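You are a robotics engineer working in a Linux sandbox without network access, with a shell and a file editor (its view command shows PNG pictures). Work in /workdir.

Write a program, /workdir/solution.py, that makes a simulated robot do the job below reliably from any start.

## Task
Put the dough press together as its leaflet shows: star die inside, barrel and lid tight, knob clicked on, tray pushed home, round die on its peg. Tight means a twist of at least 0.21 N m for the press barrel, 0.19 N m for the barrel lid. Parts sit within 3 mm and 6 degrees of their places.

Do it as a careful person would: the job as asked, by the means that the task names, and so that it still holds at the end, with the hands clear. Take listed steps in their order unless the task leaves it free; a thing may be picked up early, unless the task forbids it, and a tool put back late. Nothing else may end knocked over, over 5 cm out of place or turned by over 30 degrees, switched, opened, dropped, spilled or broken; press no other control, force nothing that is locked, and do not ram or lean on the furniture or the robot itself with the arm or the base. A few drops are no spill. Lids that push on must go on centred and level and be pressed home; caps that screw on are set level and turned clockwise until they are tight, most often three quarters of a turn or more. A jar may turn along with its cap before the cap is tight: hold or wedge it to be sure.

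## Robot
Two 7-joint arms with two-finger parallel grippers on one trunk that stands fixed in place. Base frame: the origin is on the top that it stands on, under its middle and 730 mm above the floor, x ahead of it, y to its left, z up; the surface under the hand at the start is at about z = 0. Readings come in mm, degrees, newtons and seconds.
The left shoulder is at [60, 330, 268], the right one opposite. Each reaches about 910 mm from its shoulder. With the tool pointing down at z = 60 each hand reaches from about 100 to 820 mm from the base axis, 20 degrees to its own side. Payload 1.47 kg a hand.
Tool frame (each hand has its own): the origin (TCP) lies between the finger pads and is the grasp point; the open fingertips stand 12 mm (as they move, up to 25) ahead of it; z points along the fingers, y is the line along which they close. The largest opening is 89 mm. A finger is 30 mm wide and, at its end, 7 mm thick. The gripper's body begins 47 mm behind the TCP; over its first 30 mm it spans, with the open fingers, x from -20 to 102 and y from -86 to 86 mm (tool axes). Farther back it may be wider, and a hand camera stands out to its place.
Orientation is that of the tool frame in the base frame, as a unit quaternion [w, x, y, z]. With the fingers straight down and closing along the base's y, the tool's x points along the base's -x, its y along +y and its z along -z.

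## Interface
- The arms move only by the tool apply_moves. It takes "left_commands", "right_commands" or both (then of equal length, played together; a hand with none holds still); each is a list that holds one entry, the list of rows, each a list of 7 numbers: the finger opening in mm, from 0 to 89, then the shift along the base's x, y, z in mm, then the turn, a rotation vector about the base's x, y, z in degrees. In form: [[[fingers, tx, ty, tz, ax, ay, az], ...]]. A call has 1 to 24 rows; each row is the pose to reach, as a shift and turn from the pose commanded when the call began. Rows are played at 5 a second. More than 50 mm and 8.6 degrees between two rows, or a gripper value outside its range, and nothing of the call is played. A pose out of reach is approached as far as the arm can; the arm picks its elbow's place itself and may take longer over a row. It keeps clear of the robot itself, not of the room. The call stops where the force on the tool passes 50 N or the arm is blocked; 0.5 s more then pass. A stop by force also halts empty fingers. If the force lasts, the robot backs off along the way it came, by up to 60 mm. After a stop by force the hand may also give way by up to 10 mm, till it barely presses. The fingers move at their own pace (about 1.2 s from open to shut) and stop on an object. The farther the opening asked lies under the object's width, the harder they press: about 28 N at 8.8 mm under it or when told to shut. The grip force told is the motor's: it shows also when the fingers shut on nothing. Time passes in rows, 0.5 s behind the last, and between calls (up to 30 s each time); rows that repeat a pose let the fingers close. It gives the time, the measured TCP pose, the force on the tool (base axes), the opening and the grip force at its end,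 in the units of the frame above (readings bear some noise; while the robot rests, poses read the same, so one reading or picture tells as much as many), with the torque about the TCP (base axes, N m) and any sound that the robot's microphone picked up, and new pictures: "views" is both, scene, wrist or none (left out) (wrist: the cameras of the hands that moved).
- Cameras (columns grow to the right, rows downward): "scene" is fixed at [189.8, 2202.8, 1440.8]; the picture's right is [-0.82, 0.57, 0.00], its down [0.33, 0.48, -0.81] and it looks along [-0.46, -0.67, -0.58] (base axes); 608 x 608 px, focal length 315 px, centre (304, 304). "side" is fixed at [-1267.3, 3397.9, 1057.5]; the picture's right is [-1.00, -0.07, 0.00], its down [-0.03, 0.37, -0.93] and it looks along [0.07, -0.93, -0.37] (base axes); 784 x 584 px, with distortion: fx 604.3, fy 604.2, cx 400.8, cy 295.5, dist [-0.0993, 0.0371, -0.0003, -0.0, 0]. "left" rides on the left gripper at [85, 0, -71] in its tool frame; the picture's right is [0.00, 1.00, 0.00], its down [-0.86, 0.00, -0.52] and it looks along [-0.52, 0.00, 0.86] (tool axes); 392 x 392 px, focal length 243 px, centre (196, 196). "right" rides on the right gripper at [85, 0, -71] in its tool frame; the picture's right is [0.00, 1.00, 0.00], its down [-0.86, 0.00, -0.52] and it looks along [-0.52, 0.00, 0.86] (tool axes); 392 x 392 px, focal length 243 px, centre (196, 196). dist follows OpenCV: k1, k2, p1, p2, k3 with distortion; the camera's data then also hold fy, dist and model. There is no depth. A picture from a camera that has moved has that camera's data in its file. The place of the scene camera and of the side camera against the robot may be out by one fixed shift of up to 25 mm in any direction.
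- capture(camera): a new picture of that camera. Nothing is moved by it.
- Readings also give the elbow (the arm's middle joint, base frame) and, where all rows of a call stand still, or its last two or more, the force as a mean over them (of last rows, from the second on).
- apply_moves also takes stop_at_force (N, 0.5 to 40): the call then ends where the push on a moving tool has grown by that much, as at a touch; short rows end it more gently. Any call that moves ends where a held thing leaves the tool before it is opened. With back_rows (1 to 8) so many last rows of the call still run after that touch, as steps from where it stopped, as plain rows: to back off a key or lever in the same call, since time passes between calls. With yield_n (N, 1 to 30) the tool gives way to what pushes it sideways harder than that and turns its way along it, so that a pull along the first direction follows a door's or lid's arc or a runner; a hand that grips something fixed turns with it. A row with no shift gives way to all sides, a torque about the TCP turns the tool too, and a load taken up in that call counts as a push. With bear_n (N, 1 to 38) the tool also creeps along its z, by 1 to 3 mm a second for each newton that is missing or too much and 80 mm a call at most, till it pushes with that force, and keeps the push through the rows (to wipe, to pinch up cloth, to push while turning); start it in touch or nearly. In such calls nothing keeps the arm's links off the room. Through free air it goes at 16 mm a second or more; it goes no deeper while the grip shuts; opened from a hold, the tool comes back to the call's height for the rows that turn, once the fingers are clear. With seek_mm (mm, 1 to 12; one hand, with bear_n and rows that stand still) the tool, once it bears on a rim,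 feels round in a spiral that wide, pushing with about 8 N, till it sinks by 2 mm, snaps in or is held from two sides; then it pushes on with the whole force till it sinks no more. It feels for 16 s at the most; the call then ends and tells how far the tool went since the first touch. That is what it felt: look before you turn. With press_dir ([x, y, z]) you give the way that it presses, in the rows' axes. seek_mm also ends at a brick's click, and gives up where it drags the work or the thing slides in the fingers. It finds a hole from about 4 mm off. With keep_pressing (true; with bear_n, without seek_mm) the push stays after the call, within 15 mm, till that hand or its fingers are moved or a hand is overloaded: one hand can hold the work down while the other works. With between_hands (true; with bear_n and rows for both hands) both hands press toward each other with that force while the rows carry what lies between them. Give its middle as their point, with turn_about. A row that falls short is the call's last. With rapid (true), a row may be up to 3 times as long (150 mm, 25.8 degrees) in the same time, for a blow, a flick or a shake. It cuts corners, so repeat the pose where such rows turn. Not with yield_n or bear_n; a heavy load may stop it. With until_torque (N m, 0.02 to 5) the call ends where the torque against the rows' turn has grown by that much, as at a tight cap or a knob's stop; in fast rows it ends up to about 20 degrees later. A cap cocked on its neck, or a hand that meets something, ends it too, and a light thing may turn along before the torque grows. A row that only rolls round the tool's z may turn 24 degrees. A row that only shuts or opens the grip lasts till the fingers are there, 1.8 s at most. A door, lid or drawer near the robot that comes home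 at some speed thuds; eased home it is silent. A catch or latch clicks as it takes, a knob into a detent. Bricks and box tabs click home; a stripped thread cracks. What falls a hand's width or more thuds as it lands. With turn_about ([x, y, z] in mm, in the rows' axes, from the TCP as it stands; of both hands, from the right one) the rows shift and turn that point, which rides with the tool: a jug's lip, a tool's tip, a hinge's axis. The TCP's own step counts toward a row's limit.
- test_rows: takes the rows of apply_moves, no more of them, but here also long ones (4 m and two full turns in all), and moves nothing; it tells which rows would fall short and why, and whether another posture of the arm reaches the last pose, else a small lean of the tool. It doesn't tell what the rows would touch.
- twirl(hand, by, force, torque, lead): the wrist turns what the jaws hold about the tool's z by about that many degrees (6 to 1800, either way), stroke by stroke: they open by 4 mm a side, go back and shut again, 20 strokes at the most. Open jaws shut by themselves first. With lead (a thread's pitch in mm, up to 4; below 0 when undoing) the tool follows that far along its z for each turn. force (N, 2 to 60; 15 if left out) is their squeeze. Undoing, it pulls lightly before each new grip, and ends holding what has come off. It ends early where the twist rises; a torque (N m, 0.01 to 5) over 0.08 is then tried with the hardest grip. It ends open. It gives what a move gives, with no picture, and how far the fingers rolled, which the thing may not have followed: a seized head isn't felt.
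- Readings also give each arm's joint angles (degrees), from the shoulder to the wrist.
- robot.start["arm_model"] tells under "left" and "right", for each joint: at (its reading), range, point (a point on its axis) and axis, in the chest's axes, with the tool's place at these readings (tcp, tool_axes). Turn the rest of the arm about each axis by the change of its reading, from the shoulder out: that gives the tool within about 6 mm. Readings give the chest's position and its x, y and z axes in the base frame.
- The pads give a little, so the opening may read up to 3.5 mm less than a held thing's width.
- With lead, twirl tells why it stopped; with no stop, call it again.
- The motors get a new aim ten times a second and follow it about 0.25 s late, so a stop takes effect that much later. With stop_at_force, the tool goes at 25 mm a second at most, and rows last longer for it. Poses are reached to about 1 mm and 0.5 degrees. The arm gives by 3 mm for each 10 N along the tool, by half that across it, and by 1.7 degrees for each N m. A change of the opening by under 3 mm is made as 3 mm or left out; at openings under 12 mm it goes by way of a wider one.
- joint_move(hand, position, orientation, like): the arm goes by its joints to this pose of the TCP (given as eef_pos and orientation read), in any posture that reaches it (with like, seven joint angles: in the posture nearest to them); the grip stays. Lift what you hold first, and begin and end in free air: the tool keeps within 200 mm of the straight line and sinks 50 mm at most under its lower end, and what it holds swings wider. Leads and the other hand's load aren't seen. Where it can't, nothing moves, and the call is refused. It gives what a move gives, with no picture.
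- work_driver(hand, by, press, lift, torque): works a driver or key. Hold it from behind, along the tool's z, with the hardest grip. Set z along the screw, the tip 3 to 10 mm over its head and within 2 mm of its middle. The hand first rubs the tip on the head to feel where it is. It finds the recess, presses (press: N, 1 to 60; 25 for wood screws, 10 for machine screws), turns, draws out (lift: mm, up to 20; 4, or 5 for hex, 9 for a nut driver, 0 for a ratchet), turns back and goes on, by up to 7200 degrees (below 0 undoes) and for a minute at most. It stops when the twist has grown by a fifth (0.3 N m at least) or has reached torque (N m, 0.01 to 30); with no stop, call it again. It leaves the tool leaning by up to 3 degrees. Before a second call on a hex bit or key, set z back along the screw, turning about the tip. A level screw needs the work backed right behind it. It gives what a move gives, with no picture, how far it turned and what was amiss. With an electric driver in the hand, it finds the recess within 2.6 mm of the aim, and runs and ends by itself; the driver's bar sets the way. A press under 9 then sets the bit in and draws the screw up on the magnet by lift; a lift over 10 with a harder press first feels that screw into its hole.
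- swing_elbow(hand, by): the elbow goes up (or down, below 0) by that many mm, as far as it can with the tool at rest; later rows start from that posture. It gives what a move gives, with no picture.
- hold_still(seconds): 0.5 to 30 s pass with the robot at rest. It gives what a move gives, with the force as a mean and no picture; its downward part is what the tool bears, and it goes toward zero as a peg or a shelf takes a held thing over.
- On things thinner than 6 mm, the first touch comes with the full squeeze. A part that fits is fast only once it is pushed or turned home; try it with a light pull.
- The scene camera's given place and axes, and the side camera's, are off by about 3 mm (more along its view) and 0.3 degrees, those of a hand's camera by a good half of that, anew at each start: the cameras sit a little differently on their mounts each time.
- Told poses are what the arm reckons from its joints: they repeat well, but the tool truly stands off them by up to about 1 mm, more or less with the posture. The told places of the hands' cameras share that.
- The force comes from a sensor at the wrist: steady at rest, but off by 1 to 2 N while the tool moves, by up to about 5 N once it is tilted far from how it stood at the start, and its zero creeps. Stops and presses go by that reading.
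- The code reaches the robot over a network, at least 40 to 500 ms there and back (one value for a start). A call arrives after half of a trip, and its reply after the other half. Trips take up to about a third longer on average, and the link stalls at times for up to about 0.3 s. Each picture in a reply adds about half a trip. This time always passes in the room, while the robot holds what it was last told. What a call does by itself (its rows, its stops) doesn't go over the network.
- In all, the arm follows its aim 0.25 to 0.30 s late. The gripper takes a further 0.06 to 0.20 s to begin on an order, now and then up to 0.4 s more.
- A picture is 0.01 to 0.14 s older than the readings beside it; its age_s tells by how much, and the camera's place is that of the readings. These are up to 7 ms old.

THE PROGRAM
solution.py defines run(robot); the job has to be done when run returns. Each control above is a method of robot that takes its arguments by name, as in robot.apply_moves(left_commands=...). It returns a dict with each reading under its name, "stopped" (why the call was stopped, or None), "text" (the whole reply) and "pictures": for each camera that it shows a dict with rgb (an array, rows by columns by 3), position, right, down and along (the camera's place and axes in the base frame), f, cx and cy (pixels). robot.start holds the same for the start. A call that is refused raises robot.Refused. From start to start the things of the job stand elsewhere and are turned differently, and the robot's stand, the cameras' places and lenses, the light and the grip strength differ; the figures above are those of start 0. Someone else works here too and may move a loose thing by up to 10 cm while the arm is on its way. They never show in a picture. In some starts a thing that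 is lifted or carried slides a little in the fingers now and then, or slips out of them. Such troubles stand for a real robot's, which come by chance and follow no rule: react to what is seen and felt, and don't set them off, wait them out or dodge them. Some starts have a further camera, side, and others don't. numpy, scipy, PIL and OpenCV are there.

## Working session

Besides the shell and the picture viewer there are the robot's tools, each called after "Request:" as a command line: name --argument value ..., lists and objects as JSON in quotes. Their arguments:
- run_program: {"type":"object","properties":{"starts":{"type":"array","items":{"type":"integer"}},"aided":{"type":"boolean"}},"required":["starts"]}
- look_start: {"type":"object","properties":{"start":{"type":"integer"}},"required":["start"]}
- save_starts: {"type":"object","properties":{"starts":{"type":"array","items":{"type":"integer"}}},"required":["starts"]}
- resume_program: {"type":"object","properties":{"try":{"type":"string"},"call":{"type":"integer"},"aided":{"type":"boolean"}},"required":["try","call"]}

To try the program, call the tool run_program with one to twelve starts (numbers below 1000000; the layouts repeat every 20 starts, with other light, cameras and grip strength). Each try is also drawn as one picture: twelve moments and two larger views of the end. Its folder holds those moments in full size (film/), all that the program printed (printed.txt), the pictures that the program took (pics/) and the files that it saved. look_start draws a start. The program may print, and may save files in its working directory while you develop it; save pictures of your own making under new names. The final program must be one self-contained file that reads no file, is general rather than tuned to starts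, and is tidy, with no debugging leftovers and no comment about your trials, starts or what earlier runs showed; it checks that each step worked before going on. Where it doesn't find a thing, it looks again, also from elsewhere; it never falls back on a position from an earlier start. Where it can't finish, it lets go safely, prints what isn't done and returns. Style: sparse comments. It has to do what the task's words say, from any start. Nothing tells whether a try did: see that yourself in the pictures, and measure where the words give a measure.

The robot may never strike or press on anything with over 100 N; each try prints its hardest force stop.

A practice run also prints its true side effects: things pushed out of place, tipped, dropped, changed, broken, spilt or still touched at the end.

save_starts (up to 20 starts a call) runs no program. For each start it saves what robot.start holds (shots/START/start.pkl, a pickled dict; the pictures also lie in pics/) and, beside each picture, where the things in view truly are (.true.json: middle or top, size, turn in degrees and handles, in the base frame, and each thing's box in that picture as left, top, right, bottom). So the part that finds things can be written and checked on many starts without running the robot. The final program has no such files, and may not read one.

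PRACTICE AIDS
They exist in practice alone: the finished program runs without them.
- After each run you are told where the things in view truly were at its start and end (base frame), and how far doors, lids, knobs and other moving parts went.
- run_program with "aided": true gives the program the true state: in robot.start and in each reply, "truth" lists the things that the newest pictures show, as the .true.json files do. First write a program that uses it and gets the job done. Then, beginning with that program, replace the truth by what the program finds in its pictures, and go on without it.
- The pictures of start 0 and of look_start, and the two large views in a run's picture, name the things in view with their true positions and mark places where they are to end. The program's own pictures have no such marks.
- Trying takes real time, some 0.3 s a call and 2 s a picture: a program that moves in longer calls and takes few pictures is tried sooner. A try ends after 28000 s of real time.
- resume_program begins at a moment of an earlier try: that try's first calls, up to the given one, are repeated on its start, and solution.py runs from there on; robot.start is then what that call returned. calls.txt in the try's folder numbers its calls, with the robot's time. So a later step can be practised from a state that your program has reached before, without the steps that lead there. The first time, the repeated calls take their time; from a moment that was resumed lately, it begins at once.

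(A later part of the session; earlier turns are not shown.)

```bash
cd /workdir/dev; cat p5_find.py p6_hands.py
```

```text
# Finding things

def upright(x, y, yaw=0.0, z=0.0):
    return Pose(np.array([x, y, z], float), turn(Z, yaw))


def lying(x, y, yaw):
    """The barrel on its side; x and y are of its middle, yaw points from its collar to its top."""
    R = turn(Z, yaw) @ turn(Y, 95)
    return Pose(np.array([x, y, 27.2]) - 52.5 * R[:, 2], R)


def nudge(values):
    return Pose(np.asarray(values[:3], float), Rotation.from_rotvec(np.radians(values[3:6])).as_matrix())


def part_misfit(view, outline, name, pose):
    """A flat part's side may be too dark to show, so its outline may lie anywhere across that side."""
    part = PARTS[name]
    whole = view.misfit(outline, [pose.at(p) for p in part.pieces])
    if part.face is None:
        return whole
    face = view.misfit(outline, [pose.at(part.face)])
    return np.where(whole > 0, whole, np.where(face < 0, face, 0.1 * whole))


def fit_on_table(view, blob, name):
    """The best resting pose of the named part for this blob, and its misfit in mm."""
    outline = blob.outline[::max(1, len(blob.outline) // 100)]
    guesses = [(upright, view.on_level(blob.centre, h * PARTS[name].height)[:2]) for h in (0.5,)]
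    if name in ("catch tray", "press barrel"):
        flat = view.on_level(outline, 26)[:, :2]
        yaw = heading(np.linalg.svd(flat - flat.mean(0), full_matrices=False)[2][0])
        middle = view.on_level(blob.centre, 22)[:2]
        if name == "catch tray":
            guesses = [(upright, [*middle, yaw])]
        else:
            guesses += [(lying, [*middle, yaw + k]) for k in (0, 180)]
    fits = []
    for resting, guess in guesses:
        fit = least_squares(lambda x: part_misfit(view, outline, name, resting(*x)) - 0.2, guess,
                            loss="soft_l1", f_scale=0.5, max_nfev=25)
        fits.append((np.sqrt(np.minimum(fit.fun ** 2, 36).mean()), resting(*fit.x)))
    error, pose = min(fits, key=lambda f: f[0])
    shown = view.paint([pose.at(p) for p in PARTS[name].pieces]) & ~view.blind
    share = (shown & view.mask(PARTS[name].colour)).sum() / max(shown.sum(), 1)
    scale = norm(pose.p - view.camera.p) / view.f
    return pose, error * scale + 10 * max(0.0, 0.6 - share)


def fit_near(views, name, guess, frame, slack, hiders=()):
    """Refit a part whose pose is roughly known; slack is its play along and about the frame's axes.

    Returns the pose, or None where the views don't show the part there."""
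    part, pose = PARTS[name], guess
    moved = lambda x: frame * nudge(x) * frame.inverse() * guess
    x = np.zeros(6)
    for reach in (30, 6, 3):
        outlines = []
        for view in views:
            points = np.vstack([np.empty((0, 2))] + [blob.outline[::2] for blob in view.blobs(part.colour)])
            keep = np.abs(part_misfit(view, points, name, pose)) < reach
            outlines.append(points[keep & (view.misfit(points, hiders) > 4)])
        if min(map(len, outlines)) < 20:
            return None
        fit = least_squares(lambda x: np.concatenate([part_misfit(v, o, name, moved(x)) - 0.2 for v, o in zip(views, outlines)]
                                                     + [x / slack]), x, loss="soft_l1", f_scale=0.7, max_nfev=20)
        x, pose = fit.x, moved(fit.x)
    for view in views:
        shown = view.paint([pose.at(p) for p in part.pieces]) & ~view.blind & ~view.paint(hiders)
        if (shown & view.mask(part.colour)).sum() < 0.45 * shown.sum():
            return None
    return pose


def stand_blob(view):
    blobs = [b for b in view.blobs("blue") if len(b.outline) > 150 and b.area * (view.camera.p[2] / view.f) ** 2 > 14000]
    return max(blobs, key=lambda b: b.area, default=None)


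def fit_stand(view, guess=None):
    """The stand's pose as this view shows it, or None."""
    blob = stand_blob(view)
    if blob is None:
        return None
    if guess is None:
        guess = upright(*(view.on_level(blob.centre, 40)[:2] + [10, 30]))
    outline = blob.outline[::2]
    x = np.r_[guess.p[:2], heading(guess.R[:, 0]), 0, 0]
    for loss in ("soft_l1", "cauchy"):
        fit = least_squares(lambda x: np.r_[view.misfit(outline, [upright(*x[:4]).at(p) for p in STAND]) - x[4],
                                            x[3] / 2, x[4]], x, loss=loss, f_scale=0.5, max_nfev=30)
        x = fit.x
    return upright(*x[:4]) if np.mean(np.abs(fit.fun) < 0.8) > 0.6 else None


def calibrate(views, stand):
    """From several views of the stand: its pose, and how each camera truly sits on its hand."""
    outlines = [stand_blob(view).outline[::3] for _, view in views]

    def misfit(x):
        fixes = dict(zip(HANDS, x[3:17].reshape(2, 7)))
        residuals = [f / [2, 2, 4, 0.2, 0.2, 0.2, 1.0] * 0.3 for f in fixes.values()] + [x[17:] * 0.3 / 0.4]
        for (hand, view), outline, play in zip(views, outlines, x[17:].reshape(-1, 3)):
            pieces = [upright(*x[:3]).at(p) + play for p in STAND]
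            residuals.append(0.3 * (view.misfit(outline, pieces, view.told * nudge(fixes[hand])) - fixes[hand][6]))
        return np.concatenate(residuals)

    x = np.r_[stand.p[:2], heading(stand.R[:, 0]), np.zeros(14 + 3 * len(views))]
    x = least_squares(misfit, x, loss="soft_l1", f_scale=0.3, max_nfev=15).x
    return upright(*x[:3]), {hand: nudge(f) for hand, f in zip(HANDS, x[3:17].reshape(2, 7))}


def fit_leaflet(view, stand):
    """The leaflet's pose, from the blue plan printed near its foot, and the misfit in mm."""
    best = None, np.inf
    for blob in view.blobs("blue"):
        spot = view.on_level(blob.centre, 45)
        if blob.hidden > 0.15 or blob.area < 250 or not 100 < spot[0] - stand.p[0] < 300:
            continue
        outline = blob.outline[cv2.convexHull(blob.outline.astype(np.float32), returnPoints=False)[:, 0]]
        fit = least_squares(lambda x: view.misfit(outline, [upright(*x).at(LEAFLET_PLAN)]), spot[:2] + [-26, 100],
                            loss="soft_l1")
        error = np.abs(fit.fun).mean() * norm(spot - view.camera.p) / view.f
        if error < min(best[1], 4):
            best = upright(*fit.x), error
    return best


# Looking round, picking up and setting down

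YAWS = np.arange(-180.0, 180.0, 15.0)
# Height of the fingertips over a part's foot when it is held from above
TIPS_AT = {"star die": 4.5, "press barrel": 62.0, "plunger": 92.0, "barrel lid": 3.0, "palm knob": 4.0,
           "round die": 2.5}
# Places to look at, from the stand, and the hand that looks
SURVEY = [("left", -30, 270), ("right", -50, -300), ("left", -170, 60), ("right", -170, -150), ("left", 130, 250),
          ("right", 100, -200), ("left", -180, 280), ("right", -150, -400), ("left", 110, 0), ("right", 60, -430)]


def tilt(pose):
    return float(np.degrees(np.arccos(np.clip(pose.R[2, 2], -1, 1))))


def from_above(name):
    """Grasps of an upright round part: tool poses in the part's frame."""
    height = TIPS_AT[name] + tip_reach(PARTS[name].width)
    return [Pose(height * Z, turn(Z, yaw) @ DOWN) for yaw in YAWS]


def middle(name):
    return PARTS[name].height / 2 * Z


def leaning_grasps(name, pose, leans):
    """Grasps of a part as it rests in this pose, in its own frame. On a lying part the tool leans toward its top."""
    part = PARTS[name]
    if tilt(pose) > 45:
        sides = [(heading(pose.R[:, 2]), (56 if name == "press barrel" else 70) * Z)]
    elif name == "catch tray":
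        sides = [(heading(pose.R[:, 0]), middle(name) + x * X) for x in (0, 30, -30)]
    else:
        sides = [(yaw, (TIPS_AT[name] + 14) * Z) for yaw in YAWS[:12:2]]
    grasps = []
    for (yaw, spot), lean, roll in itertools.product(sides, leans, (0, 180)):
        R = turn(Z, yaw) @ turn(Y, lean) @ DOWN @ turn(Z, roll)
        tips = pose.at(spot) + 15 * R[:, 2]
        tips = tips - R[:, 2] * max(0, 2.5 + 15 * abs(np.sin(np.radians(lean))) - tips[2]) / -R[2, 2]
        grasps.append(pose.inverse() * Pose(tips - tip_reach(part.width) * R[:, 2], R))
    return grasps


class Hands(Mover):
    def __init__(self, robot):
        super().__init__(robot, Bench())
        self.fitted = set()
        self.doubt = {}
        self.first_sight = {}
        self.lost_at = {}

    def look_at(self, hand, target, distance, yaws=YAWS, tilts=(0, 15, 30)):
        poses = []
        for yaw, lean in itertools.product(yaws, tilts):
            R = turn(Z, yaw) @ turn(Y, lean) @ DOWN
            aim = R @ turn(Y, 9) @ CAMERA_ALONG
            poses.append(Pose(np.asarray(target, float) - distance * aim - R @ CAMERA_AT, R))
        things, table = self.tool_gap(poses, self.tool_balls(hand))
        slant = np.tile(30.0 - np.array(tilts), len(yaws))
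        _, q, cost = self.cheapest(hand, [[t] for t in poses], 100 * ((things < 25) | (table < CRUISE - 10)) + slant / 30)
        if cost >= 100:
            return None
        self.travel(hand, q)
        return self.look(hand)

    def sightings(self, view, name):
        """Where this view shows the part on the table, each with a measure of doubt."""
        found, stand = [], self.bench.stand
        for blob in view.blobs(PARTS[name].colour):
            spot = view.on_level(blob.centre, 10)
            sight = np.linspace(view.camera.p, spot, 40)
            if blob.hidden > 0.45 or len(blob.outline) < 20 or norm(spot - view.camera.p) > 800 \
                    or self.bench.leaflet is not None and self.bench.leaflet_distance(sight).min() < -6 \
                    or spot[1] - stand.p[1] > 540 or spot[0] - stand.p[0] > 370:
                continue
            pose, error = fit_on_table(view, blob, name)
            if error < 2.2:
                found.append((error + 6 * blob.hidden + norm(pose.p - view.camera.p) / 200, pose))
        return sorted(found, key=lambda f: f[0])

    def note(self, view):
        """Bring the loose parts up to date from this view; returns the names seen."""
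        held = {load[0] for load in self.load.values() if load}
        seen = set()
        for name in set(PARTS) - self.fitted - held:
            for doubt, pose in self.sightings(view, name)[:1]:
                old = self.bench.parts.get(name)
                if old is None or doubt < self.doubt[name] + 0.5 or norm(old.p - pose.p) > 15 and doubt < 4.5:
                    self.bench.parts[name], self.doubt[name] = pose, doubt
                seen.add(name)
        return seen

    def find_stand(self):
        spots = [("left", 350, 60), ("right", 330, -120), ("left", 300, 220), ("right", 330, -260)]
        views = itertools.chain((self.look(hand) for hand in HANDS),
                                (self.look_at(hand, [x, y, 0], 430) for hand, x, y in spots))
        for view in views:
            blob = view and stand_blob(view)
            stand = fit_stand(view) if blob and blob.hidden < 0.4 else None
            if stand is not None and abs(stand.p[2]) < 12:
                return upright(*stand.p[:2], heading(stand.R[:, 0]))
        raise Trouble("the stand was not found")

    def survey(self):
        bench = self.bench
        bench.stand = self.find_stand()
        views = []
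        for hand in ("right", "left"):
            self.grip(hand, 89)
            outward = heading(bench.stand.p - self.arms[hand].foot)
            for yaw in sorted((60, 180, 300), key=lambda a: a * self.arms[hand].inward):
                view = self.look_at(hand, bench.stand.at([-15, -35, 30]), 300, outward + yaw + np.array([-20, 0, 20]), (0, 15))
                if view and fit_stand(view, bench.stand):
                    views.append((hand, view))
        if any(sum(h == hand for h, _ in views) < 2 for hand in HANDS):
            raise Trouble("the stand could not be seen from enough sides")
        bench.stand, self.fix = calibrate(views, bench.stand)
        for hand, view in views:
            view.camera = view.told * self.fix[hand]
        bench.leaflet = min((fit_leaflet(view, bench.stand) for _, view in views), key=lambda f: f[1])[0]
        for y in (-60, -160, 40):
            view = bench.leaflet is None and self.look_at("left", bench.stand.at([150, y, 40]), 380, tilts=(0, 15))
            if view:
                bench.leaflet = fit_leaflet(view, bench.stand)[0]
        for _, view in views:
            self.note(view)
        self.search(set(PARTS))

    def search(self, names):
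        """Look round the table till these parts are all seen well."""
        spots = [self.lost_at.pop(name) for name in names if name in self.lost_at]
        for hand, spot in spots + [(hand, self.bench.stand.at([x, y, 0])) for hand, x, y in SURVEY]:
            if all(name in self.bench.parts and self.doubt[name] < 4.5 for name in names):
                return
            view = self.look_at(hand, spot, 430)
            if view:
                self.note(view)

    def grasp_costs(self, hand, poses, opening, skip=()):
        """For tool poses at the table: the posture over each, and the cost of going down to it."""
        balls = hand_balls(opening)
        things, table = self.tool_gap(poses, balls, skip)
        lifts = np.maximum(CRUISE + 5 - table, 45)
        for share in (0.1, 0.25, 0.5, 0.75, 1):
            way = [pose.shifted(share * lift * Z) for pose, lift in zip(poses, lifts)]
            things = np.minimum(things, self.tool_gap(way, balls, skip)[0])
        q, cost = self.postures(hand, list(zip(way, poses)))
        cost += np.maximum(0, 30 - things) ** 2 / 40 + 100 * ((things < 1.5) | (table < 0.5))
        return q, cost + np.abs(q - self.joints(hand)).max(1) / 150

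    def still_there(self, hand, name):
        """Look again; whether the part is about where it was."""
        before = self.bench.parts[name]
        self.doubt[name] += 2
        if name not in self.note(self.look(hand)):
            self.lost_at[name] = hand, self.bench.parts.pop(name).p * [1, 1, 0]
            return False
        now = self.bench.parts[name]
        if tilt(now) < 5 and tilt(before) < 5:
            period = 180 if name == "catch tray" else 1e-3
            swing = wrap(heading(now.R[:, 0]) - heading(before.R[:, 0]), period)
            now = self.bench.parts[name] = Pose(now.p, turn(Z, swing) @ before.R)
        return norm(now.p - before.p) < 10 and norm(rotvec(now.R @ before.R.T)) < 10

    def choose(self, name, grasps, opening, afterwards):
        """The cheapest hand, grasp and posture over it; afterwards(hand, grasp) is the cost of what follows."""
        options = []
        for hand in HANDS:
            q, cost = self.grasp_costs(hand, [self.bench.parts[name] * g for g in grasps], opening, (name,))
            options += zip(cost, itertools.repeat(hand), grasps, q)
        best, least = None, 100
        for cost, hand, grasp, q in sorted(options, key=lambda o: o[0]):
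            if cost > least - 1.5:
                break
            cost += afterwards(hand, grasp)
            if cost < least:
                best, least = (hand, grasp, q), cost
        if best is None:
            raise Awkward(f"no way to take the {name}")
        return best

    def pick(self, name, grasps, afterwards):
        """Take the part by one of these grasps. Returns the hand, or None where it has to be looked for anew."""
        part, parts = PARTS[name], self.bench.parts
        opening = part.width + 18 if part.width > 20 else 40
        hand, grasp, q = self.choose(name, grasps, opening, afterwards)
        self.grip(hand, opening)
        self.travel(hand, q)
        if not self.still_there(hand, name):
            return None
        self.go(hand, (parts[name] * grasp).shifted(55 * Z))
        if not self.still_there(hand, name):
            return None
        goal = parts[name] * grasp
        self.go(hand, goal.shifted(50 * Z))
        if self.line(hand, goal, step=5, stop_at_force=8):
            self.go(hand, goal.shifted(60 * Z))
            return None
        self.grip(hand, max(part.width - 14, 0))
        if abs(self.width(hand) - part.width + 1.5) > 4:
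            self.grip(hand, opening)
            return None
        held = self.pose(hand).inverse() * parts.pop(name)
        self.load[hand] = name, Pose(held.p * [1, 0, 1], held.R)
        self.first_sight[hand] = self.seen_in_hand(hand), self.load[hand][1]
        self.rise(hand)
        return hand

    def seen_in_hand(self, hand):
        name, held = self.load[hand]
        view = self.look(hand)
        pose = fit_near([view], name, view.tool * held, view.tool, np.array([4, 1, 4, 0.5, 8, 0.5]))
        return pose and view.tool.inverse() * pose

    def check_hold(self, hand):
        """See whether the part has slid in the fingers since it was taken, and allow for it."""
        name, _ = self.load[hand]
        (first, held), seen = self.first_sight[hand], self.seen_in_hand(hand)
        if abs(self.width(hand) - PARTS[name].width + 1.5) > 4:
            raise Trouble(f"the {name} slipped out")
        if first is not None and seen is not None:
            slide = seen * first.inverse()
            print("SLIDE", name, (slide * held).p - held.p, rotvec(slide.R), "first", first.p - held.p, rotvec(first.R @ held.R.T))
            if norm((slide * held).p - held.p) > 100:
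                self.load[hand] = name, slide * held

    def let_go(self, hand, by=14):
        self.grip(hand, min(self.width(hand) + by, 89))
        self.load[hand] = None

    def free_spots(self, hand, name):
        """Clear places on the table that this arm reaches with ease."""
        bench, arm = self.bench, self.arms[hand]
        spots = np.array([(x, y, 0) for x in range(160, 601, 40) for y in range(-520, 441, 40)], float)
        room = np.min([np.minimum(bench.room_distance(spots + z * Z), bench.clutter_distance(spots + z * Z, (name,)))
                       for z in (10, 60)], 0)
        cost = np.abs(norm(spots - arm.foot) - 400) + norm(spots - bench.stand.p) / 3 + 4 * np.maximum(0, 120 - room) \
            + 1000 * (room < 70)
        return spots[np.argsort(cost)[:12:2]]

    def set_down_plan(self, hand, name, grasp, rest, then=()):
        """The best place to set the part down in this resting pose, and to take it again by one of the grasps in then.

        Returns its pose, a posture over it, and the cost."""
        places = [upright(*spot[:2], yaw) * rest for spot in self.free_spots(hand, name) for yaw in YAWS[::2]]
        opening = min(PARTS[name].width + 22, 89)
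        q, cost = self.grasp_costs(hand, [place * grasp for place in places], opening, (name,))
        cost += np.arange(len(places)) // 12 / 4
        if then:
            cost += np.min([self.grasp_costs(hand, [place * g for place in places], opening, (name,))[1] for g in then], 0)
        best = int(np.argmin(cost))
        return places[best], q[best], cost[best]

    def set_down(self, hand, rest, then=()):
        name, held = self.load[hand]
        place, q, cost = self.set_down_plan(hand, name, held.inverse(), rest, then)
        if cost >= 100:
            raise Trouble(f"no place to set the {name} down")
        self.travel(hand, q)
        self.check_hold(hand)
        goal = place * self.load[hand][1].inverse()
        self.go(hand, goal.shifted(20 * Z))
        self.line(hand, goal.shifted(-8 * Z), step=2, stop_at_force=4)
        self.let_go(hand, 22)
        self.bench.parts[name], self.doubt[name] = place, 3.0
        now = self.aim[hand]
        self.go(hand, now.shifted(-55 * now.R[:, 2] + 10 * Z))

    def move(self, name, grasps, rest, then=()):
        """Take the part by one of these grasps and set it on a free spot in this resting pose."""
        hand = self.pick(name, grasps, lambda hand, grasp: self.set_down_plan(hand, name, grasp, rest)[2])
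        if hand:
            self.set_down(hand, rest, then)

    def clear_out(self, name, then):
        """Move a part that is awkwardly placed to where one of the grasps in then will do."""
        pose = self.bench.parts[name]
        self.move(name, leaning_grasps(name, pose, (0, 12, -12, 22, -22, 35, -35)), pose.shifted(-pose.at(middle(name)) * [1, 1, 0]), then)

    def stand_up(self, name):
        """Take a lying part at a slant and set it on its foot."""
        grasps = leaning_grasps(name, self.bench.parts[name], (15, 30, 45, 55))
        try:
            self.move(name, grasps, upright(0, 0))
        except Awkward:
            self.clear_out(name, grasps[2:6])
```

```bash
cd /workdir/dev; cat p7_job.py dbg.py common.py feas.py rep.py; cd ..; ls; cat build.sh lg.sh; ls runs
```

```text
# The job

# Where each part's foot ends up in the stand's frame
SEATS = {"star die": 84 * Z, "press barrel": 75 * Z, "plunger": 96 * Z, "barrel lid": 166 * Z, "palm knob": 209 * Z,
         "catch tray": np.array([-22.0, 0.0, PLATE_TOP]), "round die": PEG + PLATE_TOP * Z}
# Heights of a round part's foot where it first meets the press, and where it rests before it is turned or pressed
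ENTRY = {"star die": NECK_TOP, "press barrel": 96, "plunger": 180, "barrel lid": 221, "palm knob": 221, "round die": PEG_TOP}
RESTS = {"star die": 84, "press barrel": 80.5, "plunger": 96, "barrel lid": 171.5, "palm knob": 210.5, "round die": PLATE_TOP}
STILL = [np.zeros(6)] * 3


def tray_grasps():
    """Across the tray near one end, the tool leaning back and the fingertips above the rails."""
    grasps = []
    for end, lean in itertools.product((0, 180), (20, 30, 40)):
        R = turn(Y, -lean) @ DOWN
        tips = np.array([-36.0, 0.0, 11 + 15 * np.sin(np.radians(lean))])
        grasps.append(upright(0, 0, end) * Pose(tips - tip_reach(PARTS["catch tray"].width) * R[:, 2], R))
    return grasps


class Job(Hands):
    def seat(self, name, yaw=0.0):
        return self.bench.stand * upright(*SEATS[name][:2], yaw, SEATS[name][2])

    def foot(self, hand):
        return self.bench.stand.inverse() * self.pose(hand) * self.load[hand][1]

    def seating_plan(self, hand, name, grasp):
        """The best turn for bringing a part to its seat: its pose there, a posture to begin from, and the cost."""
        if name == "catch tray":
            seat = self.seat(name, 0 if grasp.p[0] < 0 else 180)
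            home = seat * grasp
            out = home.shifted(-95 * self.bench.stand.R[:, 0])
            return (seat, *self.cheapest(hand, [[out.shifted(CRUISE * Z), out, home]])[1:])
        seats = [self.seat(name, yaw) for yaw in YAWS]
        poses = [seat * grasp for seat in seats]
        lift = max(ENTRY[name] + 45, CRUISE + 5) - SEATS[name][2]
        balls = hand_balls(PARTS[name].width + 14)
        things = self.tool_gap(poses, balls[balls[:, 2] < -15], (name,))[0]
        best, q, cost = self.cheapest(hand, [[pose.shifted(lift * Z), pose] for pose in poses],
                                      np.maximum(0, 30 - things) ** 2 / 40)
        return seats[best], q, cost

    def fetch(self, name):
        """Find the part, stand it up if it lies, take it and bring it over the press. Returns the hand and the seat."""
        grasps = tray_grasps() if name == "catch tray" else from_above(name)
        for _ in range(8):
            self.search({name})
            if name not in self.bench.parts:
                raise Trouble(f"the {name} was not found")
            if tilt(self.bench.parts[name]) > 20:
                self.stand_up(name)
                continue
            try:
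                hand = self.pick(name, grasps, lambda hand, grasp: self.seating_plan(hand, name, grasp)[2])
            except Awkward:
                self.clear_out(name, grasps[::3])
                continue
            if hand:
                seat, q, cost = self.seating_plan(hand, name, self.load[hand][1].inverse())
                if cost >= 100:
                    raise Trouble(f"no way to set the {name} in place")
                self.travel(hand, q)
                return hand, seat
        raise Trouble(f"the {name} could not be taken")

    def lower(self, name):
        """Fetch a round part and lower it till it rests where it should."""
        hand, seat = self.fetch(name)
        for height in (45, 10):
            self.go(hand, (seat * self.load[hand][1].inverse()).shifted((ENTRY[name] + height - seat.p[2]) * Z))
            self.check_hold(hand)
        self.go(hand, (seat * self.load[hand][1].inverse()).shifted((ENTRY[name] + 6 - seat.p[2]) * Z))
        for _ in range(3):
            self.line(hand, self.aim[hand].shifted((RESTS[name] - 10 - self.foot(hand).p[2]) * Z), step=2, stop_at_force=5)
            print("FOOT", name, self.foot(hand).p, "rests", RESTS[name])
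            self.check_hold(hand)
            if self.foot(hand).p[2] < RESTS[name] + 1.5:
                return hand
            self.play(hand, STILL, bear_n=8, seek_mm=4)
            self.go(hand, self.aim[hand].shifted(2 * Z))
        raise Trouble(f"the {name} did not go down into its place")

    def leave(self, hand, name):
        self.let_go(hand)
        self.bench.parts[name] = self.seat(name)
        self.fitted.add(name)
        self.go(hand, self.aim[hand].shifted(-60 * self.aim[hand].R[:, 2]))
        self.look(hand)
        print("SEEN", name, TRUTH.get(name))

    def drop_in(self, name):
        self.leave(self.lower(name), name)

    def screw_on(self, name):
        hand = self.lower(name)
        self.call("twirl", hand=hand, by=1200, force=15, torque=0.35, lead=3)
        self.aimed(hand)
        print("FOOT", name, self.foot(hand).p)
        self.leave(hand, name)

    def click_on(self, name):
        hand = self.lower(name)
        self.leave(hand, name)
        self.grip(hand, 0)
        top = Pose(self.seat(name).at((PARTS[name].height + tip_reach(0)) * Z), self.aim[hand].R)
        self.go(hand, top.shifted(8 * Z))
        self.line(hand, top.shifted(-5 * Z), step=1.5, stop_at_force=4)
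        print("FOOT before", self.pose(hand).p - top.p)
        self.line(hand, top.shifted(-35 * Z), step=1.5, stop_at_force=33)
        self.go(hand, top.shifted(8 * Z))
        self.line(hand, top.shifted(-5 * Z), step=1.5, stop_at_force=4)
        print("FOOT after", self.pose(hand).p - top.p)
        self.go(hand, top.shifted(40 * Z))
        self.look(hand)

    def slide_in(self, name):
        hand, seat = self.fetch(name)
        way = self.bench.stand.R[:, 0]
        for height in (60, 18):
            self.go(hand, (seat * self.load[hand][1].inverse()).shifted(-92 * way + height * Z))
            self.check_hold(hand)
        self.line(hand, self.aim[hand].shifted(-26 * Z), step=2, stop_at_force=3)
        print("FOOT", name, self.foot(hand).p)
        self.go(hand, self.aim[hand].shifted(1.0 * Z))
        self.line(hand, self.aim[hand].shifted(104 * way), step=3, stop_at_force=8)
        print("FOOT", name, self.foot(hand).p)
        self.check_hold(hand)
        self.leave(hand, name)

    def recover(self):
        for hand in HANDS:
            if self.load[hand] is None:
                continue
            name = self.load[hand][0]
            self.call("hold_still", seconds=2.0)
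            self.look(hand)
            if abs(self.width(hand) - PARTS[name].width + 1.5) > 4:
                self.load[hand] = None
                self.lost_at[name] = hand, self.pose(hand).p * [1, 1, 0]
                self.grip(hand, 89)
            else:
                self.go(hand, self.aim[hand].shifted(max(ENTRY.get(name, 0) + 45 - self.foot(hand).p[2], 0) * Z))
                self.set_down(hand, upright(0, 0))

    def attempt(self, step, name):
        for left in (3, 2, 1, 0):
            try:
                return step(name)
            except Trouble as trouble:
                print("TROUBLE", trouble)
                self.recover()
                if not left or "not found" in str(trouble):
                    raise


def run(robot):
    job = Job(robot)
    job.survey()
    print("stand", job.bench.stand.p, heading(job.bench.stand.R[:, 0]))
    for step, name in [(job.drop_in, "star die"), (job.screw_on, "press barrel"), (job.drop_in, "plunger"),
                       (job.screw_on, "barrel lid"), (job.click_on, "palm knob"), (job.slide_in, "catch tray"),
                       (job.drop_in, "round die")]:
        job.attempt(step, name)


import pickle as _pk, time as _time
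np.set_printoptions(suppress=True,linewidth=200,precision=1)
_print=print; _LOG=open('log.txt','w')
def print(*a,**k): _print(*a,file=_LOG,flush=True)
SHOTS=[]; TRUTH={}; NCALL=[0]
_call=Mover.call
def _logged(self,control,**a):
    import sys
    f=sys._getframe(1); names=[]
    while f and len(names)<5 and f.f_code.co_name not in('run','<module>'):
        if f.f_code.co_name not in('play','<genexpr>','<lambda>','_look'): names.append(f.f_code.co_name)
        f=f.f_back
    where='<'.join(names)
    try: r=_call(self,control,**a)
    except Trouble as e:
        print('REFUSED',where,e); raise
    NCALL[0]+=1
    if r.get('truth'): TRUTH.update({o['name']:o for o in r['truth']})
    h=a.get('hand') or a.get('camera') or ('left' if 'left_commands' in a else 'right' if 'right_commands' in a else None)
    if control=='capture':
        SHOTS.append(dict(r['pictures'][h],hand=h,tag=where.replace('look<',''),pose=(self.pose(h).p,self.pose(h).R),st={k:v for k,v in self.state.items() if k not in('pictures','arm_model','text')},
          fix=self.fix[h] and (self.fix[h].p,self.fix[h].R),load=self.load[h] and (self.load[h][0],self.load[h][1].p,self.load[h][1].R),truth=r.get('truth'),call=NCALL[0],
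          stand=self.bench.stand and (self.bench.stand.p,self.bench.stand.R),parts={n:(p.p,p.R) for n,p in self.bench.parts.items()}))
        note=''
        if self.load[h] and r.get('truth'):
            n=self.load[h][0]; T=self.pose(h); P=T*self.load[h][1]
            for o in r['truth']:
                if o['name']==n: note=f" HELD {n} off(tool) {(np.array(o['centre'])-P.at([0,0,PARTS[n].height/2]))@T.R} tilt {o['tilt']} vs {tilt(P):.0f}"
        print(f'{NCALL[0]} shot{len(SHOTS)-1} {h} {where}'+note)
    elif control=='hold_still': pass
    elif h:
        known=('clock','left_','right_','chest','head pan','left joints','right joints','hardest press','stops so far')
        extra=[l for l in r['text'].split('\n') if not l.startswith(known)]
        opt={k:v for k,v in a.items() if k not in('hand','position','orientation','like') and 'commands' not in k}
        P=self.pose(h)
        print(f"{NCALL[0]} t{r['clock']} {h[0]} {where} {opt or ''} p{P.p} tilt{np.degrees(np.arccos(np.clip(-P.R[2,2],-1,1))):.1f} F{self.force(h)} M{r[h+'_moment']} w{self.width(h)}/{r[h+'_finger_force']} q{self.joints(h).round().astype(int).tolist()}"+(f" like-err{np.abs(self.joints(h)-a['like']).max():.0f}" if 'like' in a else '')+(' !! '+' | '.join(extra) if extra else ''))
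    return r
Mover.call=_logged
def _save():
    _pk.dump(SHOTS,open('shots.pkl','wb'))
_run=run
def run(robot):
    t=_time.process_time()
    try: _run(robot)
    except Exception as e:
        import traceback; print(traceback.format_exc()); _print('EXC',repr(e)[:150])
    finally:
        _save(); print('cpu',round(_time.process_time()-t),'calls',NCALL[0])
import pickle,json,sys,glob
from PIL import Image
for f in sorted(glob.glob('/workdir/dev/p[0-9]_*.py')): exec(compile(open(f).read(),f,'exec'))
np.set_printoptions(suppress=True,linewidth=200,precision=2)
def q2R(q): return Rotation.from_quat([q[1],q[2],q[3],q[0]]).as_matrix()
def startview(i,h):
    s=pickle.load(open(f'/workdir/shots/{i}/start.pkl','rb'))
    return View(s['pictures'][h],Pose(np.array(s[h+'_eef_pos']),q2R(s[h+'_orientation'])),89)
def shotview(s,g=None):
    if g is None: g=s['st'][s['hand']+'_grip_width'] if 'st' in s else 89
    return View(s,Pose(*s['pose']),g)
def overlay(v,pieces=(),pts=None,sc=3,crop=None):
    im=cv2.resize(np.clip(v.rgb,0,255).astype(np.uint8),None,fx=sc,fy=sc,interpolation=cv2.INTER_CUBIC)
    for p in pieces:
        h=cv2.convexHull(((v.project(p)+0.5)*sc-0.5).astype(np.float32))
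        cv2.polylines(im,[np.round(h*8).astype(np.int32)],True,(255,255,255),1,cv2.LINE_AA,3)
    if pts is not None:
        for q in pts:
            x,y=np.round((q+0.5)*sc-0.5).astype(int)
            if 0<=x<im.shape[1] and 0<=y<im.shape[0]: im[y,x]=(0,255,255)
    if crop is not None:
        c,w=crop; x,y=(np.array(c)*sc).astype(int); im=np.pad(im,((w,w),(w,w),(0,0)))[y+w//2:y+w//2+w,x+w//2:x+w//2+w]
    return im[::-1,::-1]
def tile(ims,cols,out):
    ims=list(ims); ims+= [np.zeros_like(ims[0])]*(-len(ims)%cols)
    Image.fromarray(np.vstack([np.hstack(ims[i:i+cols]) for i in range(0,len(ims),cols)])).save(out)
def load_shots(run):
    S=pickle.load(open(glob.glob(f'/workdir/runs/{run}*')[0]+'/shots.pkl','rb'))
    return S
def sview(s,S=None):
    v=shotview(s)
    f=s['fix'] or (S and next((t['fix'] for t in S if t['fix'] and t['hand']==s['hand']),None))
    if f: v.camera=v.told*Pose(*f)
    return v
exec(open('/workdir/dev/common.py').read())
import time
SH={0:(0,-100),3:(0,-200),6:(0,50),9:(-50,0),10:(-50,-50),11:(0,-100),12:(-100,0),13:(-50,50),14:(0,-100),15:(-50,50),16:(-50,-50)}
def setup(i):
    class R: start=pickle.load(open(f'/workdir/shots/{i}/start.pkl','rb'))
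    j=Job(R); T={}
    for f in glob.glob(f'/workdir/shots/{i}/pics/*.true.json'): T.update({o['name']:o for o in json.load(open(f))['things']})
    j.bench.stand=upright(*(np.array([370,30])+SH.get(i,(0,0))))
    c=T['dough press leaflet']['centre']; j.bench.leaflet=upright(c[0]-96.5,c[1])
    for n in PARTS:
        if n not in T: print('missing',n); continue
        o=T[n]; x,y,_=o['centre']
        j.bench.parts[n]=lying(x,y,o['yaw']-90) if o['tilt']>45 else upright(x,y,o['yaw']+90)
    return j
if __name__=='__main__':
  for i in map(int,sys.argv[1:]):
    j=setup(i); out=[]; t=time.time()
    for n in PARTS:
        if n not in j.bench.parts: continue
        op=PARTS[n].width+18 if PARTS[n].width>20 else 40; pose=j.bench.parts[n]
        if tilt(pose)>20: g=leaning_grasps(n,pose,(15,30,45,55)); aft=lambda h,x:j.set_down_plan(h,n,x,upright(0,0))[2]; then=g[2:6]
        else: g=tray_grasps() if n=='catch tray' else from_above(n); aft=lambda h,x:j.seating_plan(h,n,x)[2]; then=g[::3]
        def tr(g,aft):
            h,x,q=j.choose(n,g,op,aft); return h,x,f"{h[0]}{j.grasp_costs(h,[pose*x],op,(n,))[1][0]:.0f}+{aft(h,x):.0f}"
        try: r=tr(g,aft)[2]
        except Awkward:
            rest=pose.shifted(-pose.at(middle(n))*[1,1,0])
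            try: h,x,r=tr(leaning_grasps(n,pose,(0,12,-12,22,-22,35,-35)),lambda h,x:j.set_down_plan(h,n,x,rest)[2]); r='MOVE '+r+f" then{j.set_down_plan(h,n,x,rest,then)[2]:.0f}"
            except Awkward: r=f'FAIL{pose.p.round()}'
        out.append(n.split()[-1][:4]+':'+r); j.bench.parts[n]=j.seat(n)
    print(i,' '.join(out),f'{time.time()-t:.0f}s',flush=True)
import sys,glob,re,numpy as np
for d in sorted(glob.glob(f'/workdir/runs/{sys.argv[1]}*'),key=lambda d:int(d.split('start')[1])):
    print('==',d.split('/')[-1]); last=None; feet=[]
    for l in open(d+'/log.txt'):
        l=l.rstrip()
        m=re.search(r'^(\d+) shot(\d+) (\w+) (\S+) HELD (.*) off\(tool\) \[(.*)\] tilt (\d+) vs (\d+)',l)
        if m:
            o=np.array(m[6].split(),float)
            if np.abs(o).max()>2.2 or abs(int(m[7])-int(m[8]))>2: print('  held',m[1],'shot',m[2],m[4].split('<')[2:4],m[5],o,m[7],m[8])
        elif l.startswith('FOOT'):
            feet.append(l.split('[')[0].split()[-1][:4]+':'+l.split('[')[1].split(']')[0].split()[0 if 'tray' in l and float(l.split('[')[1].split()[0])>-60 else 2])
        elif re.search('TROUBLE|REFUSED|Error|heard|out of reach|left the|seek',l) or ('stopped' in l and 'as much as was asked' not in l and 'rose to the torque' not in l):
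            print('  ',re.sub(r' (q|M)\[[^]]*\]|: the force on the tool changed.*asked','',l)[:int(sys.argv[2]) if len(sys.argv)>2 else 230])
    print('  ',' '.join(feet))
__pycache__
build.sh
dev
dev_bak1
lg.sh
pics
runs
shots
solution.py
start0
v
#!/bin/bash
cd /workdir
if [ "$1" = final ]; then cat dev/p[0-9]_*.py > solution.py; else cat dev/p[0-9]_*.py dev/dbg.py > solution.py; fi
python3 -m py_compile solution.py && wc -l solution.py
#!/bin/bash
# lg.sh RUNPREFIX PATTERN
cd /workdir
for d in runs/$1*; do echo "== $d"; grep -E "$2" $d/log.txt | sed -E 's/seen_in_hand<//; s/: the force on the tool changed.*//; s/ q\[[^]]*\]//; s/look<//; s/ M\[[^]]*\]//; s/np.float64//g' | cut -c1-${3:-220}; done
002_start1
003_start1
004_start0
005_start1
006_start1
007_start1
008_start0
008_start1
009_start0
009_start2
009_start3
009_start4
009_start5
009_start6
009_start7
009_start8
```

```bash
cd /workdir; ls runs/009_start5 runs/009_start5/film; cat runs/009_start5/printed.txt | head -30; cat runs/009_start0/printed.txt | head; python3 dev/rep.py 009 200 | head -90
```

```text
runs/009_start5:
calls.txt
film
film.png
log.txt
pics
printed.txt
shots.pkl
solution.py

runs/009_start5/film:
00_0s.png
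01_26s.png
02_52s.png
03_79s.png
04_102s.png
05_129s.png
06_166s.png
07_208s.png
08_309s.png
09_428s.png
10_529s.png
11_650s.png
== 009_start0
   77 t123.2 r line<pick<move<stand_up<fetch {'stop_at_force': 8} p[ 216.6 -267.5   67. ] tilt55.0 F[0.1 0.4 0.8] w65.3/0.1 !! right hand out of reach, approached as far as the arm can: row 4 (row 4: the
   78 t126.0 r grip<pick<move<stand_up<fetch  p[ 217.6 -267.8   69.2] tilt55.3 F[ 0.  -0.1  4. ] w30.7/4.8 !! stopped in row 2 (right hand): the held thing left the tool; the commanded pose is now the me
   90 t144.1 r line<pick<move<stand_up<fetch {'stop_at_force': 8} p[ 217.1 -267.8   67.2] tilt55.0 F[0.2 0.3 0.9] w65.3/0.1 !! right hand out of reach, approached as far as the arm can: row 4 (row 4: the
   91 t146.5 r grip<pick<move<stand_up<fetch  p[ 217.7 -268.1   67.9] tilt55.2 F[0.4 0.1 1.8] w33.3/1.0 !! stopped in row 1 (right hand): the held thing left the tool; the commanded pose is now the measu
   104 t165.1 r line<pick<move<stand_up<fetch {'stop_at_force': 8} p[ 221.  -268.5   65.2] tilt55.0 F[0.2 0.3 0.7] w65.3/0.1 !! right hand out of reach, approached as far as the arm can: row 4 (row 4: th
   105 t167.7 r grip<pick<move<stand_up<fetch  p[ 221.5 -268.9   65.7] tilt54.9 F[0.4 0.6 1.2] w36.5/3.9 !! stopped in row 2 (right hand): the held thing left the tool; the commanded pose is now the meas
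   117 t185.2 r line<pick<move<stand_up<fetch {'stop_at_force': 8} p[ 221.6 -268.4   64.8] tilt55.3 F[0.2 0.2 0.8] w64.6/0.1 !! right hand out of reach, approached as far as the arm can: row 4 (row 4: th
   131 t206.5 r line<pick<move<stand_up<fetch {'stop_at_force': 8} p[ 221.6 -267.9   64.8] tilt54.9 F[0.3 0.2 0.7] w65.3/0.1 !! right hand out of reach, approached as far as the arm can: row 4 (row 4: th
   144 t226.0 r line<pick<move<stand_up<fetch {'stop_at_force': 8} p[ 222.2 -267.4   64.7] tilt54.9 F[0.2 0.2 0.8] w64.3/0.1 !! right hand out of reach, approached as far as the arm can: row 4 (row 4: th
   157 t245.9 r line<pick<move<stand_up<fetch {'stop_at_force': 8} p[ 221.7 -268.3   64.5] tilt55.1 F[0.3 0.2 0.9] w65.3/0.0 !! right hand out of reach, approached as far as the arm can: row 4 (row 4: th
   170 t265.8 r line<pick<move<stand_up<fetch {'stop_at_force': 8} p[ 222.2 -267.4   64.7] tilt55.1 F[0.4 0.1 0.9] w64.3/0.1 !! right hand out of reach, approached as far as the arm can: row 4 (row 4: th
   TROUBLE the press barrel could not be taken
   184 t286.8 r line<pick<move<stand_up<fetch {'stop_at_force': 8} p[ 222.2 -267.7   63.9] tilt55.1 F[0.4 0.  0.9] w64.3/0.0 !! right hand out of reach, approached as far as the arm can: row 5 (row 5: th
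   197 t308.3 r line<pick<move<stand_up<fetch {'stop_at_force': 8} p[ 221.6 -268.1   64.6] tilt55.0 F[ 0.6 -0.1  1. ] w64.3/0.0 !! right hand out of reach, approached as far as the arm can: row 4 (row 4:
   211 t329.6 r line<pick<move<stand_up<fetch {'stop_at_force': 8} p[ 222.1 -267.    63.7] tilt55.0 F[0.5 0.2 1. ] w64.6/0.1 !! right hand out of reach, approached as far as the arm can: row 5 (row 5: th
   225 t351.3 r line<pick<move<stand_up<fetch {'stop_at_force': 8} p[ 221.7 -266.8   64.3] tilt55.2 F[0.5 0.1 1. ] w64.3/0.0 !! right hand out of reach, approached as far as the arm can: row 5 (row 5: th
   238 t371.6 r line<pick<move<stand_up<fetch {'stop_at_force': 8} p[ 222.3 -267.1   63.9] tilt55.1 F[ 0.7 -0.1  1. ] w65.3/0.1 !! right hand out of reach, approached as far as the arm can: row 5 (row 5:
   251 t391.8 r line<pick<move<stand_up<fetch {'stop_at_force': 8} p[ 222.  -266.7   63.5] tilt55.0 F[0.6 0.  0.9] w65.3/0.1 !! right hand out of reach, approached as far as the arm can: row 5 (row 5: th
   265 t414.5 r line<pick<move<stand_up<fetch {'stop_at_force': 8} p[ 222.9 -266.    63. ] tilt55.0 F[0.7 0.2 1.3] w64.6/0.1 !! right hand out of reach, approached as far as the arm can: row 5 (row 5: th
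   278 t435.0 r line<pick<move<stand_up<fetch {'stop_at_force': 8} p[ 223.3 -265.9   62.4] tilt54.9 F[ 0.4 -0.2  1.2] w64.6/0.0 !! right hand out of reach, approached as far as the arm can: row 5 (row 5:
   TROUBLE the press barrel could not be taken
   292 t457.8 r line<pick<move<stand_up<fetch {'stop_at_force': 8} p[ 223.3 -266.2   62.4] tilt54.9 F[ 0.5 -0.3  1.2] w64.3/0.1 !! right hand out of reach, approached as far as the arm can: row 5 (row 5:
   305 t478.5 r line<pick<move<stand_up<fetch {'stop_at_force': 8} p[ 223.9 -266.5   62.5] tilt54.8 F[ 0.7 -0.3  1.1] w64.6/0.0 !! right hand out of reach, approached as far as the arm can: row 5 (row 5:
   318 t499.6 r line<pick<move<stand_up<fetch {'stop_at_force': 8} p[ 224.3 -266.3   61.6] tilt55.0 F[0.7 0.  1.2] w64.3/0.0 !! right hand out of reach, approached as far as the arm can: row 5 (row 5: th
   332 t521.5 r line<pick<move<stand_up<fetch {'stop_at_force': 8} p[ 224.3 -265.4   60.6] tilt55.0 F[ 0.8 -0.2  1.3] w64.3/0.0 !! right hand out of reach, approached as far as the arm can: row 5 (row 5:
   346 t542.5 r line<pick<move<stand_up<fetch {'stop_at_force': 8} p[ 224.9 -265.5   60.7] tilt54.8 F[ 0.8 -0.3  1.3] w64.6/0.0 !! right hand out of reach, approached as far as the arm can: row 5 (row 5:
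  held 461 shot 80 ['pick', 'fetch'] plunger [ 2.5 -0.4 -0.5] 0 0
  held 468 shot 81 ['check_hold', 'lower'] plunger [ 1.5 -0.6  7.5] 1 0
  held 471 shot 82 ['check_hold', 'lower'] plunger [ 2.5 -0.5  8.6] 1 0
  held 476 shot 83 ['check_hold', 'lower'] plunger [1.8 0.1 7.7] 1 0
   477 t827.6 l lower<drop_in<attempt {'bear_n': 8, 'seek_mm': 4} p[369.7 -72.6 220.1] tilt0.2 F[0.1 1.8 7.2] w12.5/27.8 !! the left tool went since the first touch: [0.8, -0.2, -1.3]
  held 481 shot 84 ['check_hold', 'lower'] plunger [ 2.  -1.3  6.5] 2 0
   482 t849.5 l lower<drop_in<attempt {'bear_n': 8, 'seek_mm': 4} p[369.1 -73.  218.8] tilt0.4 F[-0.3  2.8  7.9] w12.5/28.0 !! the left tool went since the first touch: [0.3, -0.2, -1.4]
  held 486 shot 85 ['check_hold', 'lower'] plunger [ 2.3 -0.5  5.2] 2 0
   487 t871.5 l lower<drop_in<attempt {'bear_n': 8, 'seek_mm': 4} p[366.7 -72.8 217.2] tilt0.2 F[-1.4  1.6  7.7] w12.5/28.4 !! the left tool went since the first touch: [-2.1, 0.4, -1.5]
   TROUBLE the plunger did not go down into its place
  held 491 shot 86 ['attempt'] plunger [ 3.6 -0.7  3.7] 1 0
  held 496 shot 87 ['check_hold', 'set_down'] plunger [ 3.5 -0.6  5.8] 1 0
  held 520 shot 92 ['check_hold', 'lower'] plunger [ 2.3 -0.8  0. ] 0 0
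   525 t933.1 l lower<drop_in<attempt {'bear_n': 8, 'seek_mm': 4} p[369.9 -70.4 215.4] tilt0.5 F[ 0.6  0.5 -0.1] w12.2/27.5 !! the left tool went since the first touch: [-0.2, 1.0, -79.7]
  held 587 shot 106 ['check_hold', 'lower'] palm knob [-2.4 -0.1 -0.3] 0 0
   602 t1117.6 r line<click_on<attempt {'stop_at_force': 33} p[371.2 -69.8 262.5] tilt1.4 F[ 0.5 -0.6  3.9] w0.0/22.8 !! heard: snap | stopped in row 16 (right hand); the commanded pose now lies on the r
  held 620 shot 113 ['pick', 'fetch'] catch tray [-2.9  0.9  1.1] 0 0
  held 627 shot 114 ['check_hold', 'slide_in'] catch tray [-3.4  0.6  0.9] 0 0
  held 630 shot 115 ['check_hold', 'slide_in'] catch tray [-3.   0.4  1.5] 0 0
  held 636 shot 116 ['check_hold', 'slide_in'] catch tray [-2.9  0.3  1.3] 0 0
   662 t1217.3 l follow<travel<fetch<lower<drop_in  p[ 343.4 -182.3  188.3] tilt1.7 F[ 0.  -0.4 -0.2] w29.1/0.0 like-err5 !! heard: thud | stopped (left hand): the held thing left the tool; the commanded
   TROUBLE the left arm was stopped: stopped (left hand): the held thing left the tool; the commanded pose is now the measured one
  held 692 shot 127 ['pick', 'fetch'] round die [-1.2  0.5  0. ] 180 0
  held 698 shot 128 ['check_hold', 'lower'] round die [-0.9 -0.6 -0.5] 180 0
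  held 701 shot 129 ['check_hold', 'lower'] round die [-0.7 -0.7  0.3] 180 0
  held 705 shot 130 ['check_hold', 'lower'] round die [-1.8 -0.7 -0.3] 180 0
   die:84. barr:80.7 barr:74.7 plun:104.2 plun:103. plun:101.7 plun:178.4 plun:96. lid:172.2 lid:167.1 knob:210.5 befo:0.4 afte:-0.7 tray:19.7 tray:-24.7 die:11.7
== 009_start2
  held 148 shot 30 ['check_hold', 'lower'] plunger [ 2.9 -0.2 -0.1] 0 0
   227 t480.0 l line<click_on<attempt {'stop_at_force': 33} p[370.1  29.5 262.5] tilt0.5 F[0.4 0.  2. ] w0.0/22.6 !! heard: snap | stopped in row 16 (left hand); the commanded pose now lies on the row's 
   die:84.9 barr:80.5 barr:74.8 plun:96.1 lid:172.2 lid:167.5 knob:210.8 befo:0.7 afte:-0.6 tray:11.9 tray:-23.3 die:12.
== 009_start3
   70 t114.8 r lower<drop_in<attempt {'bear_n': 8, 'seek_mm': 4} p[ 370.  -167.8  112.8] tilt0.5 F[ 0.7 -0.4  0.5] w42.4/28.1 !! the right tool went since the first touch: [-1.1, 1.0, -0.6] | stopped in 
  held 98 shot 22 ['check_hold', 'set_down'] press barrel [ 0.7 -0.4 -0.6] 3 0
  held 121 shot 26 ['check_hold', 'lower'] press barrel [-1.  -0.1  2.5] 1 0
  held 124 shot 27 ['check_hold', 'lower'] press barrel [0.1 0.2 2.9] 1 0
  held 128 shot 28 ['check_hold', 'lower'] press barrel [-0.3 -0.2  2.9] 0 0
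   129 t213.8 r lower<screw_on<attempt {'bear_n': 8, 'seek_mm': 4} p[ 369.7 -169.6  168.1] tilt1.1 F[ 3.8 -3.2 10.7] w45.1/28.2 !! the right tool went since the first touch: [-0.5, 0.1, -0.6]
  held 133 shot 29 ['check_hold', 'lower'] press barrel [-0.1 -0.3  2.4] 0 1
   134 t223.3 r lower<screw_on<attempt {'bear_n': 8, 'seek_mm': 4} p[ 369.7 -169.7  168. ] tilt1.3 F[ 0.5  0.7 -0.7] w45.1/28.4 !! the right tool went since the first touch: [-0.1, -0.1, -0.1] | stopped 
   139 t245.0 r lower<screw_on<attempt {'bear_n': 8, 'seek_mm': 4} p[ 371.8 -171.2  167.7] tilt1.4 F[0.7 0.2 2.4] w45.6/28.1 !! the right tool went since the first touch: [1.5, -1.6, -0.3]
   TROUBLE the press barrel did not go down into its place
  held 149 shot 32 ['check_hold', 'set_down'] press barrel [0.5 0.1 0.7] 3 0
   243 t462.6 l lower<screw_on<attempt {'bear_n': 8, 'seek_mm': 4} p[ 370.1 -170.1  196.3] tilt0.2 F[-1.5  2.6  8.7] w55.6/27.6 !! the left tool went since the first touch: [0.0, 0.1, -0.9]
  held 294 shot 62 ['check_hold', 'lower'] palm knob [-2.4  0.2  0.4] 0 0
   309 t620.4 r line<click_on<attempt {'stop_at_force': 33} p[ 371.1 -170.7  262.3] tilt0.6 F[ 0.2 -0.5  1.4] w0.0/21.9 !! heard: snap | stopped in row 15 (right hand); the commanded pose now lies on the
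   TROUBLE no clear way for the left arm
   383 t749.6 r lower<drop_in<attempt {'bear_n': 8, 'seek_mm': 4} p[ 339.7 -275.7   38.6] tilt0.5 F[ 0.6 -1.8 -0.1] w43.2/27.8 !! the right tool went since the first touch: [-1.0, -0.5, -0.1] | stopped i
   die:85.3 die:83.9 barr:83.4 barr:82.9 barr:82.7 barr:80.7 barr:74.8 plun:96. lid:176.9 lid:171.1 lid:166.6 knob:210.8 befo:0.5 afte:-0.8 tray:12.1 tray:-22.8 die:36.2 die:11.5
== 009_start4
  held 146 shot 31 ['check_hold', 'lower'] plunger [ 2.3 -0.3 -0.6] 0 0
   222 t427.3 l line<click_on<attempt {'stop_at_force': 33} p[370.5  29.4 263.5] tilt0.6 F[-0.6  0.   2.1] w0.0/21.9 !! heard: snap | stopped in row 16 (left hand); the commanded pose now lies on the row
   die:84. barr:80.6 barr:74.9 plun:96. lid:172. lid:165.8 knob:210.9 befo:1.4 afte:0.4 tray:19.3 tray:-22.7 die:12.1
== 009_start5
   228 t485.1 l line<click_on<attempt {'stop_at_force': 33} p[370.5  28.8 262.8] tilt0.1 F[0.1 0.6 2.5] w0.0/21.0 !! heard: snap | stopped in row 16 (left hand); the commanded pose now lies on the row's 
   249 t519.4 l follow<travel<fetch<slide_in<attempt  p[236.1 -76.5 301.9] tilt18.4 F[0.4 0.1 0. ] w42.0/0.0 like-err1 !! heard: thud | stopped (left hand): the held thing left the tool; the commanded po
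   TROUBLE the left arm was stopped: stopped (left hand): the held thing left the tool; the commanded pose is now the measured one
  held 252 shot 52 ['attempt'] catch tray [120.2  49.8 278. ] 180 36
  held 272 shot 56 ['pick', 'fetch'] catch tray [-3.3  0.2  1.9] 180 0
  held 279 shot 57 ['check_hold', 'slide_in'] catch tray [-2.3  0.4  2. ] 180 0
  held 282 shot 58 ['check_hold', 'slide_in'] catch tray [-2.2  0.6  2.2] 180 0
  held 288 shot 59 ['check_hold', 'slide_in'] catch tray [-2.5 -0.3  1. ] 180 0
   die:84.4 barr:81. barr:74.8 plun:96.2 lid:171.9 lid:166.7 knob:210.4 befo:0.6 afte:-0.3 tray:11.9 tray:-24.8 die:12.
```

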